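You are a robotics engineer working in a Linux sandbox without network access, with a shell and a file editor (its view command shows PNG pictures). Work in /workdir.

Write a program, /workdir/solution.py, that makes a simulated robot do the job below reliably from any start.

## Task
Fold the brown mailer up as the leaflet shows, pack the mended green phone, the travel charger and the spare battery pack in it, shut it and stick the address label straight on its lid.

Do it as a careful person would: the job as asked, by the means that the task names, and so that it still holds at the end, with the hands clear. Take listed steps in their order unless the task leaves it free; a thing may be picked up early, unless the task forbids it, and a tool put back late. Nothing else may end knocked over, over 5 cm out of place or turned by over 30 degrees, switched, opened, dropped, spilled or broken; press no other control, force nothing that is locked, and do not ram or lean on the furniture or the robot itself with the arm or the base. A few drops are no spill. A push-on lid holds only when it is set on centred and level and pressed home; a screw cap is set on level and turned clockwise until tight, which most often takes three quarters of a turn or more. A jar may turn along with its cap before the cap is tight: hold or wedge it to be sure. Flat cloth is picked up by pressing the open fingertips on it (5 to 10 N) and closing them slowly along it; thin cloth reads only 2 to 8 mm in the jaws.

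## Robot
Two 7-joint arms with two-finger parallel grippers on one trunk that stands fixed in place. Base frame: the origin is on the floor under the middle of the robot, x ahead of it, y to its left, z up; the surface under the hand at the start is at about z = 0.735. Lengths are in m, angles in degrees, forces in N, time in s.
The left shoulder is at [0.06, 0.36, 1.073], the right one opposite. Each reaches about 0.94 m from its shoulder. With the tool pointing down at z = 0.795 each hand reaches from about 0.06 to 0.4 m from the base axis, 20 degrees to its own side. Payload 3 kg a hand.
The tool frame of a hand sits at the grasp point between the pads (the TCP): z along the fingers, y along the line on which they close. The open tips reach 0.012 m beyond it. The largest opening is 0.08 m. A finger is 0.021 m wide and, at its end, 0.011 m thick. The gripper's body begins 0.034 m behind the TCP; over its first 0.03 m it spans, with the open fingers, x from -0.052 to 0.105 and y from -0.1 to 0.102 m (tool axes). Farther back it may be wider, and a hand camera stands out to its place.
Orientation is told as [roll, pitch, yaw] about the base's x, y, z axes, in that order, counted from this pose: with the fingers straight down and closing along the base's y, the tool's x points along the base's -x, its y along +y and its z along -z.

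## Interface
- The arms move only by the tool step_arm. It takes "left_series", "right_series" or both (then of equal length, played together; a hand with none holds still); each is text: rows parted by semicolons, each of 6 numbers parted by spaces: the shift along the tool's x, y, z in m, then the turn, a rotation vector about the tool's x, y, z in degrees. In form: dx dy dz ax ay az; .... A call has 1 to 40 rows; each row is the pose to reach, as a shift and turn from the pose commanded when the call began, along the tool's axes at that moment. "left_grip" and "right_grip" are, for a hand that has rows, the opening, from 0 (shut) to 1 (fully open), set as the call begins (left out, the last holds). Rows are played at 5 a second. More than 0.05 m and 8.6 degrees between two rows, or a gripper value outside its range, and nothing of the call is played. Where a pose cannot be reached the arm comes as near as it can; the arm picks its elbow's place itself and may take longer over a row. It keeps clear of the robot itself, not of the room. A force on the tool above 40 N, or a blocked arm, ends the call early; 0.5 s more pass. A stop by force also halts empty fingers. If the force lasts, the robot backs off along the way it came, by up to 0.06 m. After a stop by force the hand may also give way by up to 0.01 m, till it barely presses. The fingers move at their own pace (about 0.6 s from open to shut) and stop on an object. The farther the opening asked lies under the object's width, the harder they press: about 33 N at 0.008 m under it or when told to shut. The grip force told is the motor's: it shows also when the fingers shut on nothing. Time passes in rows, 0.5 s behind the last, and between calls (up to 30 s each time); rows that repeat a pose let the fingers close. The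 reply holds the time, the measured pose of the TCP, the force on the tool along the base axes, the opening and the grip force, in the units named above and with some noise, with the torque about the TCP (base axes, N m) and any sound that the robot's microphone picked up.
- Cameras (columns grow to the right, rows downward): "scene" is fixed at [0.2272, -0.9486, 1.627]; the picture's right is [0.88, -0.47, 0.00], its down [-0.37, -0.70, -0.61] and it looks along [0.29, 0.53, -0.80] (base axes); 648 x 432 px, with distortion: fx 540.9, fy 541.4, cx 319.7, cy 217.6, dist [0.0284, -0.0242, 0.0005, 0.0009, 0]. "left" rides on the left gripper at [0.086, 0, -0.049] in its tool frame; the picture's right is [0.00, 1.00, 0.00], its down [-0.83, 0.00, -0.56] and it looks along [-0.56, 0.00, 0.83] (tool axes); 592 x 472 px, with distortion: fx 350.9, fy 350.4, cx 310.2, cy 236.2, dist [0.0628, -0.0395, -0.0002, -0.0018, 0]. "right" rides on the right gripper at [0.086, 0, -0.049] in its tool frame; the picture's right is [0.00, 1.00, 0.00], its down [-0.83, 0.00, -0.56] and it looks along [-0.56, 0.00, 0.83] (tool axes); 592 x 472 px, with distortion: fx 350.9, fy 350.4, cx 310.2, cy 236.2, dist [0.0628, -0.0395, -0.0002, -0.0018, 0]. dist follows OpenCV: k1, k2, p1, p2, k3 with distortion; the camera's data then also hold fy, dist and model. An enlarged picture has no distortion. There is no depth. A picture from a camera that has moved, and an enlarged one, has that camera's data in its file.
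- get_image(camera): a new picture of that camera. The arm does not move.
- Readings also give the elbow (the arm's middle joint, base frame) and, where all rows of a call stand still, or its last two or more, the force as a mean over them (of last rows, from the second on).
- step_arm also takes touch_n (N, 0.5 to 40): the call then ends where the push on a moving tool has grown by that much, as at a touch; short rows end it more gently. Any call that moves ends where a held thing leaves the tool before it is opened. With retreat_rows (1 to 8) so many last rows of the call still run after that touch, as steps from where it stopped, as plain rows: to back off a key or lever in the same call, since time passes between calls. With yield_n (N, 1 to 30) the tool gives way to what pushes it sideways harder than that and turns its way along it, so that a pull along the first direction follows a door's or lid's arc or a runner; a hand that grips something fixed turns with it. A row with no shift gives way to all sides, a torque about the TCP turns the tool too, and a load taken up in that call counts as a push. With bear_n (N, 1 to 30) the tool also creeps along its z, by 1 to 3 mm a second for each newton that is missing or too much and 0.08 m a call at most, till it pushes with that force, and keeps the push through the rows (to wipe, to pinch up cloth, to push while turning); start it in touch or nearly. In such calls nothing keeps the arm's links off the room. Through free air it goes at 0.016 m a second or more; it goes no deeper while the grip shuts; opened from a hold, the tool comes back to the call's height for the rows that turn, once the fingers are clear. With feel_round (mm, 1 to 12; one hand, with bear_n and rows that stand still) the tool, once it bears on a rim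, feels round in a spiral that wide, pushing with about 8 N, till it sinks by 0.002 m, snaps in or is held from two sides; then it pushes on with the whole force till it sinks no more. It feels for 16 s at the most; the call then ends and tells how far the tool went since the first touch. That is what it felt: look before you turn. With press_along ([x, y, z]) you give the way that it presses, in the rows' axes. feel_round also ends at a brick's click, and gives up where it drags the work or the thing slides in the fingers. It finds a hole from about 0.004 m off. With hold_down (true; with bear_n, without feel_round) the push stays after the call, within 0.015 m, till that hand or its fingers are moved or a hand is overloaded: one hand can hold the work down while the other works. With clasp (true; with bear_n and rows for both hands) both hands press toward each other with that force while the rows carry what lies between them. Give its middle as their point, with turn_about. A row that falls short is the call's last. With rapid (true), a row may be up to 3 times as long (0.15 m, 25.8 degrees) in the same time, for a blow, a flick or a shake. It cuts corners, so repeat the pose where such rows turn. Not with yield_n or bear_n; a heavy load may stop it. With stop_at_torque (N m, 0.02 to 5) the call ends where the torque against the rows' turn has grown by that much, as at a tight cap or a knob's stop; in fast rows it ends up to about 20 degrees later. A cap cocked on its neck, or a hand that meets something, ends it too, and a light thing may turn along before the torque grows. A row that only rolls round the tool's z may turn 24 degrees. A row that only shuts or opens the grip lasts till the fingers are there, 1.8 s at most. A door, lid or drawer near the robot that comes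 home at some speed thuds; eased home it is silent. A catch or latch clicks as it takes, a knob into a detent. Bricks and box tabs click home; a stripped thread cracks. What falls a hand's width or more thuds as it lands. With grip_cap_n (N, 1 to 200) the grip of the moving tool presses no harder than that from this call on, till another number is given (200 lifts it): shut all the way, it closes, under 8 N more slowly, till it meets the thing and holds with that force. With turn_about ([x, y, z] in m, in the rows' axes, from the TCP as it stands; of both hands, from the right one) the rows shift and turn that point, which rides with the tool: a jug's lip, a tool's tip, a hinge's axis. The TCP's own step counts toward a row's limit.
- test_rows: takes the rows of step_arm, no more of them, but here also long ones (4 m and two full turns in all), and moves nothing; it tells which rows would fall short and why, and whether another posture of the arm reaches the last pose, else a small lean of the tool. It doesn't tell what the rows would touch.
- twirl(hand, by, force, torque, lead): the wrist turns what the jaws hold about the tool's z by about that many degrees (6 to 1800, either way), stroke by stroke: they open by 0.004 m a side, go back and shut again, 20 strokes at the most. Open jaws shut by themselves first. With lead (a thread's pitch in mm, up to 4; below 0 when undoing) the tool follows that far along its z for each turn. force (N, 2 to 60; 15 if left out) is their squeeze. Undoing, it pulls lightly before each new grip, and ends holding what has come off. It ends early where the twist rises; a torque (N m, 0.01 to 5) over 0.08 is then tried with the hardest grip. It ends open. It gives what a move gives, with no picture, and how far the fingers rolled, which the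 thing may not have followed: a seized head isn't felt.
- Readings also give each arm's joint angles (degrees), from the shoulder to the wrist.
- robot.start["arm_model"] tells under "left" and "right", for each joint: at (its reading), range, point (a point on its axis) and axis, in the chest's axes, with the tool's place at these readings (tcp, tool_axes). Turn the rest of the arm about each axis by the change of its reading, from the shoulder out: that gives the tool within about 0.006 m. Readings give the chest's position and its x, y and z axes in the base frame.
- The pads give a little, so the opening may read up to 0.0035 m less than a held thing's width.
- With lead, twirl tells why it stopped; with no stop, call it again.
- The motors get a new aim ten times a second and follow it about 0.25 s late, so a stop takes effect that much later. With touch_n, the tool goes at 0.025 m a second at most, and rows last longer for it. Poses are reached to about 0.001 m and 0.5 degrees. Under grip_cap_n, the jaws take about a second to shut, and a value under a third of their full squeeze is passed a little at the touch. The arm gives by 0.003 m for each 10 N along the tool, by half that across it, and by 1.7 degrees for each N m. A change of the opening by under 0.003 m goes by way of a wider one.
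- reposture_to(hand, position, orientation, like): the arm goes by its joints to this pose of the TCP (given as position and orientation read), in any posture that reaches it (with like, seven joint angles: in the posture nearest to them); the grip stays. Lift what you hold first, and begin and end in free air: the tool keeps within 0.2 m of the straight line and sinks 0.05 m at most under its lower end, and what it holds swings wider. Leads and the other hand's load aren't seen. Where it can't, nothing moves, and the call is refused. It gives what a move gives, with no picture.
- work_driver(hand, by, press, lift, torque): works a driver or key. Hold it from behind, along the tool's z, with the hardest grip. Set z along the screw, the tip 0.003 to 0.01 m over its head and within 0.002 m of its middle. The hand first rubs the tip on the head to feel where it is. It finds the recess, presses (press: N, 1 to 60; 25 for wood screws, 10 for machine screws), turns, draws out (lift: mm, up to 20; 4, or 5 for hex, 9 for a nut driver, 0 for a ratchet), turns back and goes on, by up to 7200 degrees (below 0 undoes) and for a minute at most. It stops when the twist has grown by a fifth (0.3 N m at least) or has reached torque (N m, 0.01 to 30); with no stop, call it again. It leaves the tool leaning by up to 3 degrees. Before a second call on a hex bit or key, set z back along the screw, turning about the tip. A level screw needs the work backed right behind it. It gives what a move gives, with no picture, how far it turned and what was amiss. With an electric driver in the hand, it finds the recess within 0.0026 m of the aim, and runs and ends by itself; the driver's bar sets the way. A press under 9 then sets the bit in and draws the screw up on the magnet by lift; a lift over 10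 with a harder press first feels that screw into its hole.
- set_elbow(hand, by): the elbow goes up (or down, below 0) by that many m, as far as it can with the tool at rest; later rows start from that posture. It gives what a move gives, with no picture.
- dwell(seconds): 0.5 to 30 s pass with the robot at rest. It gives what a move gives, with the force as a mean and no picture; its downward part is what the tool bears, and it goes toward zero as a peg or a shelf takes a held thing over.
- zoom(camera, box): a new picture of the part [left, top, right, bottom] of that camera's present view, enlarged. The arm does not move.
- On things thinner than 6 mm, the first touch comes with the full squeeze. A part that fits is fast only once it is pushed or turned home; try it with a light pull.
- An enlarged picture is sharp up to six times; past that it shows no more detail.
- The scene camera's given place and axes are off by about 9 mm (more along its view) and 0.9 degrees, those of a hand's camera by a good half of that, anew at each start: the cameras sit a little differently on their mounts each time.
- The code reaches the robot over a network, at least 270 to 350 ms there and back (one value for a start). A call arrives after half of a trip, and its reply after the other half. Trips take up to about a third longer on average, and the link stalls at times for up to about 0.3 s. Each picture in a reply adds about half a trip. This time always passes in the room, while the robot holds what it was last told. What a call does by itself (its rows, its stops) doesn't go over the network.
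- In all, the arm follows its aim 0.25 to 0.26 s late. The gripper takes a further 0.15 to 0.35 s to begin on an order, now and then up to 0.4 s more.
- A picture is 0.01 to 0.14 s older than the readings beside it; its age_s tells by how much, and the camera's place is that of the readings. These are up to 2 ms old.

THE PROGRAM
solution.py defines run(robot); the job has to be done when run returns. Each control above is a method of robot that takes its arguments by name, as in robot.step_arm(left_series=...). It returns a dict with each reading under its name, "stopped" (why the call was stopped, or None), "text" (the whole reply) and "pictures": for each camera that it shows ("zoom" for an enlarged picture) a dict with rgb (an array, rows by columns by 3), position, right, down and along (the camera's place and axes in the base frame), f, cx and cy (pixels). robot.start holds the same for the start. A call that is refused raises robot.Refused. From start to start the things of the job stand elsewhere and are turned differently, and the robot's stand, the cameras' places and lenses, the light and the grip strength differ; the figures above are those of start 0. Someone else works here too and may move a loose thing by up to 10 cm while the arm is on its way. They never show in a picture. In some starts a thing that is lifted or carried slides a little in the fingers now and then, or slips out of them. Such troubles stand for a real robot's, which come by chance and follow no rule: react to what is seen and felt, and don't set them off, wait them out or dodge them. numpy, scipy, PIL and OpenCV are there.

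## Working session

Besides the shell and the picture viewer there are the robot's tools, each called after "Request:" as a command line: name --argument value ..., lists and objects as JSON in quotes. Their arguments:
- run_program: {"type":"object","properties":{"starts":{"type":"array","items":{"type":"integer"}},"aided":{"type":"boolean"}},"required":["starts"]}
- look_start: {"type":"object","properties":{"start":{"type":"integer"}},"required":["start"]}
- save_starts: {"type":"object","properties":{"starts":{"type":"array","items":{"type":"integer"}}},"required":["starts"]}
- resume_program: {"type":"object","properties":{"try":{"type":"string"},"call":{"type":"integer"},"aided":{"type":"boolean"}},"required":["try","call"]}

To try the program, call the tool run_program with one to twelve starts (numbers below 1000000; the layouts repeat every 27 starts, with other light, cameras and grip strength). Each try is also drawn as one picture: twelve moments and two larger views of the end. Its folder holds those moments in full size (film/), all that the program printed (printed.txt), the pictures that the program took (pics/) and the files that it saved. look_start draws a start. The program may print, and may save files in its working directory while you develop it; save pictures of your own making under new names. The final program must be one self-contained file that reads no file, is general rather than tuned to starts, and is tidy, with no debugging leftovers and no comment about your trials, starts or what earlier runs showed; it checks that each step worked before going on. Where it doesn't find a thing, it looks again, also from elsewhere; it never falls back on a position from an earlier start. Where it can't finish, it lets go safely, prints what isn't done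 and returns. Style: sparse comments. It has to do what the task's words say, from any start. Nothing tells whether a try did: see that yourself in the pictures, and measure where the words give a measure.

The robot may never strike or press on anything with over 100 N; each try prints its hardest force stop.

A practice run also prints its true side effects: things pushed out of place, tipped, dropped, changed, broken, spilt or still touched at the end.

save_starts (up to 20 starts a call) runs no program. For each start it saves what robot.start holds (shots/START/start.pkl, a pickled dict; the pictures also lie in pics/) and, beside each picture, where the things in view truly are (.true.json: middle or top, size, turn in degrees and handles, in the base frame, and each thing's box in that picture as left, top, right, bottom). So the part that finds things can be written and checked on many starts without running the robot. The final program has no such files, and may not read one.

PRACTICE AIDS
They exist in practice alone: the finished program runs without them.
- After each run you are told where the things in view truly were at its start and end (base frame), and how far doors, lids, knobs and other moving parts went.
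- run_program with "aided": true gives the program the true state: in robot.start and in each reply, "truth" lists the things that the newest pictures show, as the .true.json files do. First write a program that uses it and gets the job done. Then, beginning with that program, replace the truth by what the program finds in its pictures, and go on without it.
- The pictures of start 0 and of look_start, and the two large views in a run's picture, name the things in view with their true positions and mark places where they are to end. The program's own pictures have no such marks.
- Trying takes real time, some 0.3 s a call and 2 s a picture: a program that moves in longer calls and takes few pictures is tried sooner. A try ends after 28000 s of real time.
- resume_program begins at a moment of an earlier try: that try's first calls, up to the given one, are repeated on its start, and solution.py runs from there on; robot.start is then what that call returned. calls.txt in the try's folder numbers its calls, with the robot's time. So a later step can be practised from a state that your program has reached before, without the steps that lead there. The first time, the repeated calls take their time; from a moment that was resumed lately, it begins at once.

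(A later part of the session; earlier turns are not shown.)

```bash
cd /workdir && ls && wc -l dev/*.py | tail -40 && cat mk.sh && cat dev/debug.py && cat dev/e26.py
```

```text
__pycache__
data
dev
dry.py
g.sh
h.sh
l.sh
l2.sh
m.py
mk.sh
pics
runs
shots
solution.py
start0
tmp
   173 dev/core.py
    46 dev/debug.py
     1 dev/e0.py
    33 dev/e1.py
    22 dev/e10.py
    33 dev/e11.py
    15 dev/e12.py
    30 dev/e13.py
    48 dev/e14.py
    20 dev/e15.py
    49 dev/e16.py
    28 dev/e17.py
    29 dev/e18.py
    50 dev/e19.py
    27 dev/e2.py
     6 dev/e20.py
    24 dev/e21.py
    27 dev/e22.py
    44 dev/e23.py
    11 dev/e24.py
    32 dev/e25.py
     1 dev/e26.py
    11 dev/e27.py
     2 dev/e28.py
     1 dev/e29.py
    42 dev/e3.py
    15 dev/e4.py
    44 dev/e5.py
    40 dev/e6.py
    42 dev/e7.py
    33 dev/e8.py
    33 dev/e9.py
   187 dev/eyes.py
   317 dev/fold.py
   335 dev/job.py
    91 dev/kin.py
   108 dev/lib.py
    43 dev/model.py
    33 dev/plan.py
  2176 total
#!/bin/bash
# mk.sh eNN [dry-start]
cd /workdir; cat dev/core.py dev/arm.py dev/armdata.py dev/model.py dev/eyes.py dev/plan.py dev/fold.py dev/job.py dev/debug.py dev/$1.py > solution.py
if [ -n "$2" ]; then OMP_NUM_THREADS=1 python3 dry.py $2; fi
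NAMES=dict(phone='mended green phone',charger='travel charger',battery='spare battery pack',label='address label')
LOOKS=[]; CHEAT=True
_snap=Watch.snap
def snap(s,camera='right'):
    shot=_snap(s,camera); b=s.b; shot.truth=dict(b.truth); shot.n=b.r._n
    LOOKS.append(dict(n=b.r._n,cam=camera,q={h:b.joints(h) for h in HANDS},w={h:float(b.width(h)) for h in HANDS},truth=dict(b.truth),box=dict(s.box),unknown=getattr(s,'_unknown',None),mat=s.mat))
    s._shot=shot; return shot
def keep(s,unknown): s._unknown=unknown
def tell(s,tag,shot=None):
    b=s.b; T=dict((shot or s._shot).truth); s._unknown=None
    if not T and 'truth' not in b.r.start:
        print('>> SEE',tag,s.c[:2],'%.1f'%s.box['yaw'],' '.join('%s=%.0f'%(k,v) for k,v in s.box.items() if k in PANELS)); save(s); return
    if s.box.get('FW') is not None or 'brown mailer' not in T: T.update(s.rep('=',(0,0,20),half=90))
    LOOKS[-1]['truth']=T; A={short(k):t['now'] for k,t in T.items() if 'now' in t}; bad=tag=='BAD'
    if 'brown mailer' in T:
        c,M=blank_pose(list(T.values())); yaw=rotvec(M)[2]; d=(s.c-c)[:2]
        if tag=='survey': s.bias=d; print('mat',s.mat,'bias',d,np.array([s.box['right',i] for i in range(6)]),s.box['card']*255)
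        d=d-s.bias; e=turn_of(s.box['yaw']-yaw); wrong=[k for k in A if abs(s.box.get(k,0)-A[k])>(5 if k in('FW','BW','L') else 14)]
        bad=bad or norm(d)>3 or abs(e)>2 or bool(set(wrong)&set(LOOKS[-1]['unknown'] or()))
        print('>> SEE' +' WRONG'*bad,tag,'#%d'%s._shot.n,s.c[:2],'%.1f'%s.box['yaw'],'err',d,'%.1f'%e,' '.join('%s=%.0f/%.0f'%(k,s.box.get(k,0),A[k]) for k in sorted(A) if k in wrong or k in(LOOKS[-1]['unknown'] or()) or k in('FW','BW','L') and k in s.box))
        if bad and CHEAT: s.believe({**s.box,**{k:v for k,v in A.items() if k in s.box or abs(v)>14},'x':c[0]+s.bias[0],'y':c[1]+s.bias[1],'yaw':yaw})
    save(s); return tag=='BAD' and CHEAT and 'brown mailer' in T
def tell_item(s,kind):
    t=s._shot.truth.get(NAMES[kind]); p=np.r_[s.label[0][:2],s.label[1]] if kind=='label' else s.items[kind]
    print('   item',kind,p,t and (t['centre'],t['yaw'],t['tilt']))
def save(s): pickle.dump(LOOKS,open('looks.pkl','wb'))
Watch.snap,Watch.keep,Watch.tell,Watch.tell_item=snap,keep,tell,tell_item
_rep=Fold.rep
Fold.rep=lambda s,tag,*a,**k:_rep(s,tag,*a,**k) if 'truth' in s.b.r.start and(tag[:1]=='!' or tag=='=' or tag and getattr(s,'step',0)>=REP) else {}
REP=7
def dump(s):
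    keep=('box','items','mat','label','top','braced','way_out','finished','bias'); s.off=s.b.offset['left']; keep+=('off',)
    print('STATE',repr({k:getattr(s,k,None) for k in keep}).replace('\n','').replace('np.float64','').replace('np.float32','').replace('array(','np.array(').replace(', dtype=float32',''))
def drive(robot,upto=99,state=None,first=0,extra=None):
    s=Job(robot)
    if state: s.__dict__.update(state); s.believe(s.box); s.b.offset['left']=s.off; s.b.sync('left')
    for i,step in enumerate(s.steps()):
        if i<first: continue
        if i>=upto: break
        s.step=i
        with np.printoptions(precision=4): dump(s)
        try: s.achieve(*step)
        except (Trouble,GiveUp) as why: print('>> FAILED',why); s.retreat(); return s
        if extra: extra(s,i)
    print('>> END at time',s.b.last['time'],'cpu',time.process_time())
    return s
def run(robot): drive(robot)
```

```bash
cd /workdir && cat dev/core.py dev/arm.py dev/model.py dev/plan.py
```

```text
import numpy as np, cv2, time, pickle, itertools
from scipy.spatial.transform import Rotation as Rot
np.set_printoptions(precision=1,suppress=True,linewidth=200)
_log=None
def print(*a):
    global _log
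    if _log is None: _log=open('log.txt','w')
    _log.write(' '.join(str(x) for x in a)+'\n'); _log.flush()
def short(k): return ''.join(w[0] for w in k.replace('brown mailer ','').split()).upper()
R0=np.diag([-1.,1.,-1.])
X,Y,UP=np.eye(3)
TABLE,MAT,CARD=735.,737.,738.5
def vec(*p): return np.array(p,float)
HANDS=('left','right')
OTHER=dict(left='right',right='left')
class Trouble(Exception):
    """A step went wrong and may be tried again."""
class GiveUp(Exception):
    """Another try would only do harm."""
def sin(a): return np.sin(np.radians(a))
def cos(a): return np.cos(np.radians(a))
def norm(v): return float(np.linalg.norm(v))
def rpy2R(o): return Rot.from_euler('xyz',o,degrees=True).as_matrix()@R0
def R2rpy(R): return Rot.from_matrix(R@R0.T).as_euler('xyz',degrees=True)
def unit(v):
    v=np.array(v,float); return v/norm(v)
def rot(axis,deg): return Rot.from_rotvec(unit(axis)*deg,degrees=True).as_matrix()
def Rz(d): return rot(UP,d)
def rotvec(R): return Rot.from_matrix(R).as_rotvec(degrees=True)
def frame(z,x=None,y=None):
    z=unit(z)
    if x is not None:
        x=np.array(x,float); x=unit(x-z*(x@z)); return np.c_[x,np.cross(z,x),z]
    y=np.array(y,float); y=unit(y-z*(y@z)); return np.c_[np.cross(y,z),y,z]
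def interp(a,b,step=40,ang=8):
    rv=rotvec(a[1].T@b[1])
    n=int(max(1,np.ceil(norm(b[0]-a[0])/step),np.ceil(norm(rv)/ang)))
    return [(a[0]+(b[0]-a[0])*k/n,a[1]@Rot.from_rotvec(rv*k/n,degrees=True).as_matrix()) for k in range(1,n+1)]
class Bot:
    """All lengths in mm."""
    def __init__(s,robot):
        s.r=robot; s.last=robot.start; s.ref=(np.zeros(3),np.eye(3)); s.truth={}; s.clicks=0; s.holder=None; s.stale=set()
        s.offset={h:np.zeros(3) for h in HANDS}; s.cmd={h:s.pose(h) for h in HANDS}
        s.chain={h:Chain((robot.start.get('arm_model') or ARM)[h],np.array(robot.start['chest position'])) for h in HANDS}
    def posture(s,h,path,other=None):
        """Joint angles at the first pose from which the arm follows the path with the most room."""
        ch=s.chain[h]; found=[]; now=s.joints(h)
        if other is None: other=s.chain[OTHER[h]].balls(s.joints(OTHER[h]))
        fine=[w for a,b in zip(path,path[1:]) for w in interp(a,b,60,15)]
        for q7 in (-45,-150,60):
            q0=np.array([42,12,0,110,0,58,q7] if h=='left' else [-10,10,0,120,0,50,q7],float)
            for w in interp(ch.fk(q0)[:2],path[0],80,25): q0,e=ch.ik(*w,q0,n=5,out=20)
            for out in (20,0,40):
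                q=ch.ik(*path[0],ch.ik(*path[0],q0,n=15,out=out)[0])[0]
                if any(norm(q-f[1])<8 for f in found): continue
                score=99; r=q
                for w in [path[0]]+fine:
                    r,e=ch.ik(*w,r,n=10)
                    room=np.minimum(r-ch.lim[:,0],ch.lim[:,1]-r).min()
                    score=min(score,min(room,20)-10*max(0,e-.5),gap(ch.balls(r),other)-35)
                found.append((score-.004*np.abs(q-now).sum()-max(0,abs(q[4])-110)/6,q))
        return sorted(found,key=lambda f:-f[0])
    def swing(s,h,p,R,q):
        try: s.last=s.r.reposture_to(hand=h,position=[float(v)/1000 for v in p+s.offset[h]],orientation=[float(v) for v in R2rpy(R)],like=[float(v) for v in q])
        except s.r.Refused as e: print('   refused',q,e); return False
        s.cmd[h]=(np.array(p,float),R); s.stale.discard(h); s.log(h,s.cmd[h]); print('   q',q,s.joints(h))
        if s.last['stopped']: s.sync(h); raise Trouble(s.last['stopped'])
        return True
    def fly(s,h,path):
        """Goes to the first pose of the path in the best posture for it; over the top where the direct way is tight."""
        p,R=path[0]; ch=s.chain[h]; found=[q for score,q in s.posture(h,path) if score>-25][:3]
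        if not found: raise Trouble('out of reach')
        for q in found:
            room=[s.room(ch.balls(v)) for v in np.linspace(s.joints(h),q,12)]
            if min(room)>min(25,room[0]-3,room[-1]-3) and s.swing(h,p,R,q): return
            print('   detour',np.array(room))
            def above(p): return vec(*(p[:2]+np.clip(vec(480,-300 if h=='right' else 50)-p[:2],-90,90)),max(p[2],1100))
            s.go(h,above(s.cmd[h][0]),soft=True)
            if s.swing(h,above(p),R,ch.ik(above(p),R,q)[0]):
                if not s.swing(h,p,R,q): s.go(h,p,R)
                return
        s.go(h,p,R)
    def pose(s,h): return np.array(s.last[h+'_position'])*1000-s.offset[h],rpy2R(s.last[h+'_orientation'])
    def force(s,h): return np.array(s.last.get(h+'_mean force',s.last[h+'_force']))
    def width(s,h): return s.last[h+'_gripper_width']*1000
    def joints(s,h): return np.array(s.last[h+'_joint angles'])
    def sync(s,h): s.cmd[h]=s.pose(h)
    def rows(s,h,poses):
        p0,Ra=s.cmd[h]
        return ';'.join(' '.join('%.5f'%v for v in np.r_[Ra.T@(p-p0)/1000,rotvec(Ra.T@R)]) for p,R in poses)
    def log(s,h,goal):
        p,R=s.pose(h); c,M=s.ref
        ex=' | '.join(l for l in s.last['text'].split('\n') if not l.startswith(('time','left_','right_','chest','left joints','right joints','stops so','right joints','left joints')))
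        print('#%d t=%.0f'%(s.r._n,s.last['time']),h[0],M.T@(p-c),'err',M.T@(p-goal[0]),'%.1f'%norm(rotvec(R.T@goal[1])),'F',M.T@s.force(h),'w %.1f'%s.width(h),'g %.0f'%gap(*[s.chain[k].balls(s.joints(k)) for k in HANDS]),
              ('touch'+' click'*('click' in ex)) if 'as much as was asked' in ex else ex[:200])
    def send(s,h,path,grip,**kw):
        """Plays the poses; returns why that ended early ('touch' for a touch that was asked for), or ''."""
        for i in range(0,len(path),40):
            part=path[i:i+40]; old=s.cmd[h]; kw[h+'_series']=s.rows(h,part)
            opening={h+'_grip':min(1,grip/80)} if i==0 and grip is not None else {}
            s.last=s.r.step_arm(**kw,**opening); text=s.last['text']; p=s.pose(h)[0]; goal=s.cmd[h]=part[-1]
            s.clicks+=any('heard' in line and 'click' in line for line in text.splitlines())
            s.log(h,goal)
            if s.last['stopped'] and 'as much as was asked' in text:
                fine=[q for u,w in zip([old]+part,part) for q in interp(u,w,.1,.2)]
                s.cmd[h]=min(fine+[old],key=lambda q:norm(q[0]-p)); return 'touch'
            if s.last['stopped']: s.sync(h); s.stale.add(h); return s.last['stopped']
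            if 'out of reach' in text: s.sync(h); print([s.joints(k) for k in HANDS]); return 'out of reach'
            if h in s.stale and norm(s.force(h))<2 and norm(goal[0]-old[0])>30: s.sync(h); s.stale.discard(h)
            elif 'bear_n' in kw:
                d=old[1]@kw['press_along']; s.cmd[h]=(goal[0]+d*(d@(p-goal[0])),goal[1])
        return ''
    def via(s,h,poses,grip=None,step=40,ang=8,hold=0,soft=False,loose=False,**kw):
        """Moves through the poses and rests for hold rows. With soft, a stop is returned instead of raised;
        with loose, card that slides out of the fingers doesn't end the move."""
        path=[]
        for p,R in poses: path+=interp(path[-1] if path else s.cmd[h],(np.array(p,float),R),step,ang)
        path+=path[-1:]*hold
        for attempt in range(12):
            why=s.send(h,path,grip,**kw)
            if s.holder==OTHER[h] and '(%s hand)'%s.holder in why and attempt<2: s.sync(s.holder); s.bear(s.holder)
            elif not(loose and 'held thing left' in why): break
            i=int(np.argmin([norm(p-s.pose(h)[0]) for p,R in path])); path=interp(s.cmd[h],path[i])+path[i+1:]
            if grip is not None and abs(grip-s.width(h))<3.5: grip=None
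        if why not in('','touch') and not soft: raise Trouble(why)
        return why
    def bear(s,h,force=30,shift=0):
        """Presses straight down, and keeps pressing while the other hand works."""
        s.shift(h,shift,step=.7,hold=4,bear_n=force,hold_down=True,press_along=(-UP@s.cmd[h][1]).tolist()); s.holder=h
    def go(s,h,p,R=None,**kw): return s.via(h,[(p,s.cmd[h][1] if R is None else R)],**kw)
    def shift(s,h,d,**kw): return s.go(h,s.cmd[h][0]+d,**kw)
    def exact(s,h,p,R=None,tol=.6,n=2,**kw):
        R=s.cmd[h][1] if R is None else R
        s.go(h,p,R,hold=1,**kw)
        for i in range(n):
            if norm(s.pose(h)[0]-p)<tol: break
            s.sync(h); s.go(h,p,R,hold=1)
        s.sync(h)
    def touch(s,h,d,force=2,step=1):
        return s.shift(h,d,touch_n=force,step=step,soft=True)
    def pic(s,cam,box=None,show=False):
        r=s.r.get_image(camera=cam) if box is None else s.r.zoom(camera=cam,box=[float(v) for v in box])
        if 'truth' in r:
            s.truth={t['name']:t for t in r['truth']}; s.pic_n=s.r._n
            if show: print('  pic #%d'%s.r._n,cam,' '.join('%s=%.0f'%(short(k),t['now']) for k,t in sorted(s.truth.items()) if 'now' in t),[(t['centre'],t['yaw'],t['tilt']) for k,t in s.truth.items() if k=='brown mailer'])
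        return list(r['pictures'].values())[0]
def project(pic,P):
    R=np.array([pic['right'],pic['down'],pic['along']]);q=(np.array(P)-np.array(pic['position'])*1000)@R.T
    z=np.maximum(q[...,2],1);x=q[...,0]/z;y=q[...,1]/z
    if pic.get('dist') is not None:
        k1,k2,p1,p2,k3=pic['dist'];r2=np.minimum(x*x+y*y,1.6);g=1+k1*r2+k2*r2**2+k3*r2**3
        x,y=x*g+2*p1*x*y+p2*(r2+2*x*x),y*g+p1*(r2+2*y*y)+2*p2*x*y
    return np.stack([pic['f']*x+pic['cx'],pic.get('fy',pic['f'])*y+pic['cy']],-1)
def zoom_at(b,cam,ref,P,half):
    u,v=project(ref,P); H,W=ref['rgb'].shape[:2]; hh=half*H/W
    u=np.clip(u,half,W-half); v=np.clip(v,hh,H-hh)
    return b.pic(cam,[u-half,v-hh,u+half,v+hh])
def blank_pose(truth):
    piv={'back wall':(0,51.3),'front wall':(0,-51.3)}
    T={t['name']:t for t in truth}; m=T['brown mailer']
    flat=all(abs(t.get('now',0))<2 for t in truth)
    if flat: piv.update({'lid':(0,112.2),'tuck flap':(0,212.2)})
    for n,g in(('left',-1),('right',1)):
        piv.update({n+' outer wall':(g*93.3,0)})
        if flat: piv.update({n+' back ear':(g*90,82.7),n+' front ear':(g*90,-82.7),n+' inner wall':(g*161.1,0),n+' wall top':(g*154.4,0),n+' lid wing':(g*82,160.7)})
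    A=[(0,0)];B=[m['centre'][:2]]
    for k,v in piv.items():
        if 'brown mailer '+k in T: A.append(v);B.append(T['brown mailer '+k]['pivot'][:2])
    A=np.array(A);B=np.array(B)*1000
    a=(A-A.mean(0))@[1,1j];bb=(B-B.mean(0))@[1,1j]
    yaw=np.degrees(np.angle((bb*a.conj()).sum())) if len(A)>3 else m['yaw']
    M=Rz(yaw); c=B.mean(0)-M[:2,:2]@A.mean(0)
    return np.r_[c,738.5],M
def skew(a): return np.array([[0,-a[2],a[1]],[a[2],0,-a[0]],[-a[1],a[0],0]])
HAND_BALLS=np.array([(0,y,-52,19) for y in np.linspace(-84,84,9)]+[(0,y*.93,-78,26 if abs(y)>50 else 32) for y in np.linspace(-84,84,9)]
    +[(0,0,-115,46),(0,0,-140,46),(0,0,-170,46),(0,-62,-120,28),(0,62,-120,28),(92,0,-58,22),(68,0,-75,12),(48,0,-90,12),(-40,0,-52,22),(-40,0,-66,22)])
class Chain:
    def __init__(s,model,chest):
        s.at=np.array(model['at']);s.lim=np.array(model['range'],float);s.lim[3,1]-=8
        s.pt=(np.array(model['point'])+chest)*1000;s.ax=np.array([unit(a) for a in model['axis']])
        s.p=(np.array(model['tcp'])+chest)*1000;s.R=np.array(model['tool_axes']).T
        s.K=[skew(a) for a in s.ax];s.KK=[k@k for k in s.K]
    def fk(s,q):
        R=np.eye(3);t=np.zeros(3);P=np.empty((7,3));A=np.empty((7,3))
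        for i,d in enumerate(np.radians(q-s.at)):
            P[i]=R@s.pt[i]+t;A[i]=R@s.ax[i]
            R=R@(np.eye(3)+np.sin(d)*s.K[i]+(1-np.cos(d))*s.KK[i]);t=P[i]-R@s.pt[i]
        return R@s.p+t,R@s.R,P,A
    def ik(s,p,R,q,n=40,out=None):
        q=np.array(q,float);lo=s.lim[:,0]+2;hi=s.lim[:,1]-2
        for i in range(n):
            pp,RR,P,A=s.fk(q)
            e=np.r_[p-pp,300*np.radians(rotvec(R@RR.T))]
            J=np.vstack([np.cross(A,pp-P).T,300*A.T])
            if out is not None:
                side=unit(np.cross(UP,P[4]-P[0]))*np.sign(P[0,1])
                e=np.r_[e,.3*(sin(out)*norm(np.cross(unit(P[4]-P[0]),P[3]-P[0]))-side@(P[3]-P[0]))]
                J=np.vstack([J,.3*np.r_[np.cross(A[:3],P[3]-P[:3])@side,0,0,0,0]])
            if norm(e)<.2: break
            d=J.T@np.linalg.solve(J@J.T+100*np.eye(len(e)),e)
            stuck=((q<=lo)&(d<0))|((q>=hi)&(d>0))
            if stuck.any():
                J[:,stuck]=0;d=J.T@np.linalg.solve(J@J.T+100*np.eye(len(e)),e)
            d=np.degrees(d);d*=15/max(15,np.abs(d).max())
            q=np.clip(q+d,lo,hi)
        return q,norm(e[:6])
    def balls(s,q):
        p,R,P,A=s.fk(q)
        w=P[5];z=R[:,2];k=p-z*207
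        ex=[(w,55),(k,50),(k-z*35,50),((w+k)/2,50)]
        up=-A[4] if A[4]@(w-P[3])>0 else A[4]
        side=-A[5]*np.sign(P[0,1])
        ex+=[(w+side*75,55),(w+side*82+up*70,42),(w+side*68+up*140,42),(w-side*15,52)]
        ex+=[(w+up*d,60) for d in(200,260,320)]+[(P[3]+A[3]*d,62) for d in(-60,0,60)]
        return np.vstack([np.c_[p+HAND_BALLS[:,:3]@R.T,HAND_BALLS[:,3]],[np.r_[a,r] for a,r in ex]])
def gap(a,b): return (np.linalg.norm(a[:,None,:3]-b[None,:,:3],axis=2)-a[:,None,3]-b[None,:,3]).min()
def shadow(chain,q,width):
    """Balls that cover all that an arm can hide from a camera."""
    p,R,P,A=chain.fk(q)
    fingers=np.array([(0,g*(width/2+y),z,r) for g in(-1,1) for y,z,r in((6,4,11),(9,-8,13),(16,-22,15),(20,-34,16))])
    upper=[np.r_[P[1]+(P[3]-P[1])*k,75] for k in(0,.25,.5,.75)]+[np.r_[P[1]-UP*d,85] for d in(100,200,300)]
    return np.vstack([chain.balls(q),np.c_[p+fingers[:,:3]@R.T,fingers[:,3]],upper])
def _panels():
    P={'B':(None,None,None,[(-93.2,-51.3),(93.2,-51.3),(93.2,51.3),(-93.2,51.3)])}
    P['FW']=('B',(0,-51.3),(-1,0),[(-89.8,-51.3),(-89.8,-111.7),(-10.5,-111.7),(-8,-104.5),(0,-101.2),(8,-104.5),(10.5,-111.7),(89.8,-111.7),(89.8,-51.3)])
    P['BW']=('B',(0,51.3),(1,0),[(89.8,51.3),(89.8,112.2),(-89.8,112.2),(-89.8,51.3)])
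    P['L']=('BW',(0,112.2),(1,0),[(82.4,112.2),(82.4,212.2),(-82.4,212.2),(-82.4,112.2)])
    P['TF']=('L',(0,212.2),(1,0),[(77.2,212.2),(77.2,245),(75,254),(69,262),(62,265),(54,266.2),(-54,266.2),(-62,265),(-69,262),(-75,254),(-77.2,245),(-77.2,212.2)])
    for n,g in(('L',-1),('R',1)):
        m=lambda pts:[(g*x,y) for x,y in pts]
        ear=[(90,55),(133,55),(136.8,58.5),(136.8,94.7),(111.5,108.7),(90,109.8)]
        P[n+'FE']=('FW',(g*90,0),(0,-g),m([(x,-y) for x,y in ear]))
        P[n+'BE']=('BW',(g*90,0),(0,-g),m(ear))
        P[n+'OW']=('B',(g*93.2,0),(0,-g),m([(93.2,-51.3),(99,-52.8),(154.4,-52.8),(154.4,52.8),(99,52.8),(93.2,51.3)]))
        P[n+'WT']=(n+'OW',(g*154.4,0),(0,-g),m([(154.4,-48.7),(161.1,-48.7),(161.1,48.7),(154.4,48.7)]))
        P[n+'IW']=(n+'WT',(g*161.1,0),(0,-g),m([(161.1,-48.7),(219.3,-45.7),(219.3,-10),(222.3,-9.5),(222.3,9.5),(219.3,10),(219.3,45.7),(161.1,48.7)]))
        P[n+'LW']=('L',(g*82,0),(0,-g),m([(82,114),(91.5,116),(103.8,122),(115.8,132.7),(125.6,144.6),(133.6,156.7),(133.6,186.7),(82,205.2)]))
    return P
PANELS=_panels()
def panel_frames(ang):
    F={}
    for k,(par,piv,ax,pts) in PANELS.items():
        if par is None: F[k]=(np.eye(3),np.zeros(3));continue
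        R,t=F[par];Q=rot([*ax,0],ang.get(k,0));p=np.array([*piv,0.])
        F[k]=(R@Q,t+R@(p-Q@p))
    return F
def panel_cloud(ang,step=4):
    out={}
    for k,(R,t) in panel_frames(ang).items():
        pts=np.array(PANELS[k][3],np.float32);lo=pts.min(0);hi=pts.max(0)
        G=[(x,y) for x in np.arange(lo[0],hi[0],step) for y in np.arange(lo[1],hi[1],step) if cv2.pointPolygonTest(pts,(float(x),float(y)),False)>0]
        for a,b in zip(pts,np.roll(pts,1,0)): G+=list(np.linspace(a,b,int(np.linalg.norm(a-b)/step*2)+2))
        G=np.array(G);out[k]=np.c_[G,np.zeros(len(G))]@R.T+t
    return out
def box_dist(q,lo,hi):
    d=np.maximum(np.array(lo)-q,q-np.array(hi));return np.linalg.norm(np.maximum(d,0),axis=1)+np.minimum(d.max(1),0)
def hand_dist(p,R,w,pts):
    """mm, same frame; distances to fingers, body, camera"""
    q=(pts-p)@R;f=np.c_[q[:,0],np.abs(q[:,1])-w/2,q[:,2]]
    fin=np.minimum(box_dist(f,(-10.5,0,-8),(10.5,11.5,12)),box_dist(f-np.c_[0*f[:,0],np.clip((-8-f[:,2])*.55,0,15),0*f[:,0]],(-10.5,0,-34),(10.5,11.5,-8)))
    body=np.minimum(box_dist(q,(-21,-102,-60),(21,102,-34)),box_dist(q,(-32,-102,-100),(32,102,-55)))
    body=np.minimum(body,box_dist(q,(-46,-90,-200),(46,46,-100)))
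    body=np.minimum(body,box_dist(q,(-52,-18,-77),(-20,18,-40)))
    cam=np.minimum(box_dist((q-[93,0,-59])@rot([0,1,0],-34),(-13,-13,-13),(13,13,13)),box_dist((q-[55,0,-85])@rot([0,1,0],-34),(-40,-7,-5),(40,7,5)))
    return fin.min(),body.min(),cam.min()
def turn_of(a): return (a+180)%360-180
def phasor(a): return np.exp(1j*np.radians(a))
WEIGHT,SPREAD=45j,140
PUSHES=[(g*p.real+1j*p.imag,g*n.real+1j*n.imag) for g in(-1,1) for p,n in((25-111.7j,1j),(75-111.7j,1j),(15+266.2j,-1j),(42+266.2j,-1j),(219.3+30j,-1),(219.3-30j,-1),
    (195+47j,-1j),(195-47j,1j),(77.2+232j,-1),(136.8+78j,-1),(136.8-78j,-1),(133.6+172j,-1))]
HULL=np.array([g*p.real+1j*p.imag for g in(-1,1) for p in(30-112j,105-112j,137-95j,178-70j,220-46j,222+0j,220+46j,178+90j,150+135j,134+187j,100+230j,70+263j,22+266j)])
def pushed(point,normal,far):
    """The shift and the turn of the flat blank, in its own frame, when a point of its edge is pushed that far."""
    lever=((point-WEIGHT).conjugate()*normal).imag; pole=WEIGHT+1j*normal*SPREAD**2/lever
    turn=np.exp(1j*np.sign(lever)*far/abs(point-pole))
    return pole*(1-turn),turn
def plan_push(start,goal,blank_room,finger_room):
    """The first of the few pushes that take the blank to the goal; poses are complex (place, turn)."""
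    far=np.arange(0,221,10.); point,normal=[np.array(v)[:,None] for v in zip(*PUSHES)]
    shift,turn=pushed(point,normal,far); finger=shift+turn*(point-normal*14); finger[:,0]-=normal[:,0]*10
    place,turned,cost,first=np.array([start[0]]),np.array([start[1]]),np.zeros(1),None; best=(np.inf,None)
    for depth in range(5):
        c,e=place[:,None,None],turned[:,None,None]; C,E=c+e*shift,e*turn
        tight=np.maximum(0,-blank_room(C,E)); tight=np.maximum.accumulate(np.maximum(0,tight-tight[...,:1]),axis=2)
        blocked=np.maximum.accumulate(finger_room(c+e*finger)<0,axis=2)|(far==0)
        total=(cost[:,None,None]+1+far/500+tight/4+blocked*1e3).ravel(); C,E=C.ravel(),E.ravel()
        miss=np.hypot(abs(C-goal[0])/14,np.degrees(np.angle(E/goal[1]))/8)
        index=np.arange(len(total)); first=index if first is None else first[index//shift.size]
        done=total+np.maximum(miss-.5,0)*1.2; k=done.argmin()
        if done[k]<best[0]: best=done[k],first[k]
        if best[0]<depth+2.2: break
        rank=np.argsort(total+abs(C+E*WEIGHT-goal[0]-goal[1]*WEIGHT)/90+abs(np.angle(E/goal[1]))*1.6)[:3000]
        cells=np.c_[C.real/18,C.imag/18,np.angle(E)*7][rank].round()
        keep=rank[np.sort(np.unique(cells,axis=0,return_index=True)[1])[:120]]
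        place,turned,cost,first=C[keep],E[keep],total[keep],first[keep]
    if best[0]>500: raise Trouble('no room to push the mailer')
    i,j=divmod(best[1],len(far)); print('   plan %.1f'%best[0],PUSHES[i],far[j])
    return *PUSHES[i],far[j]
```

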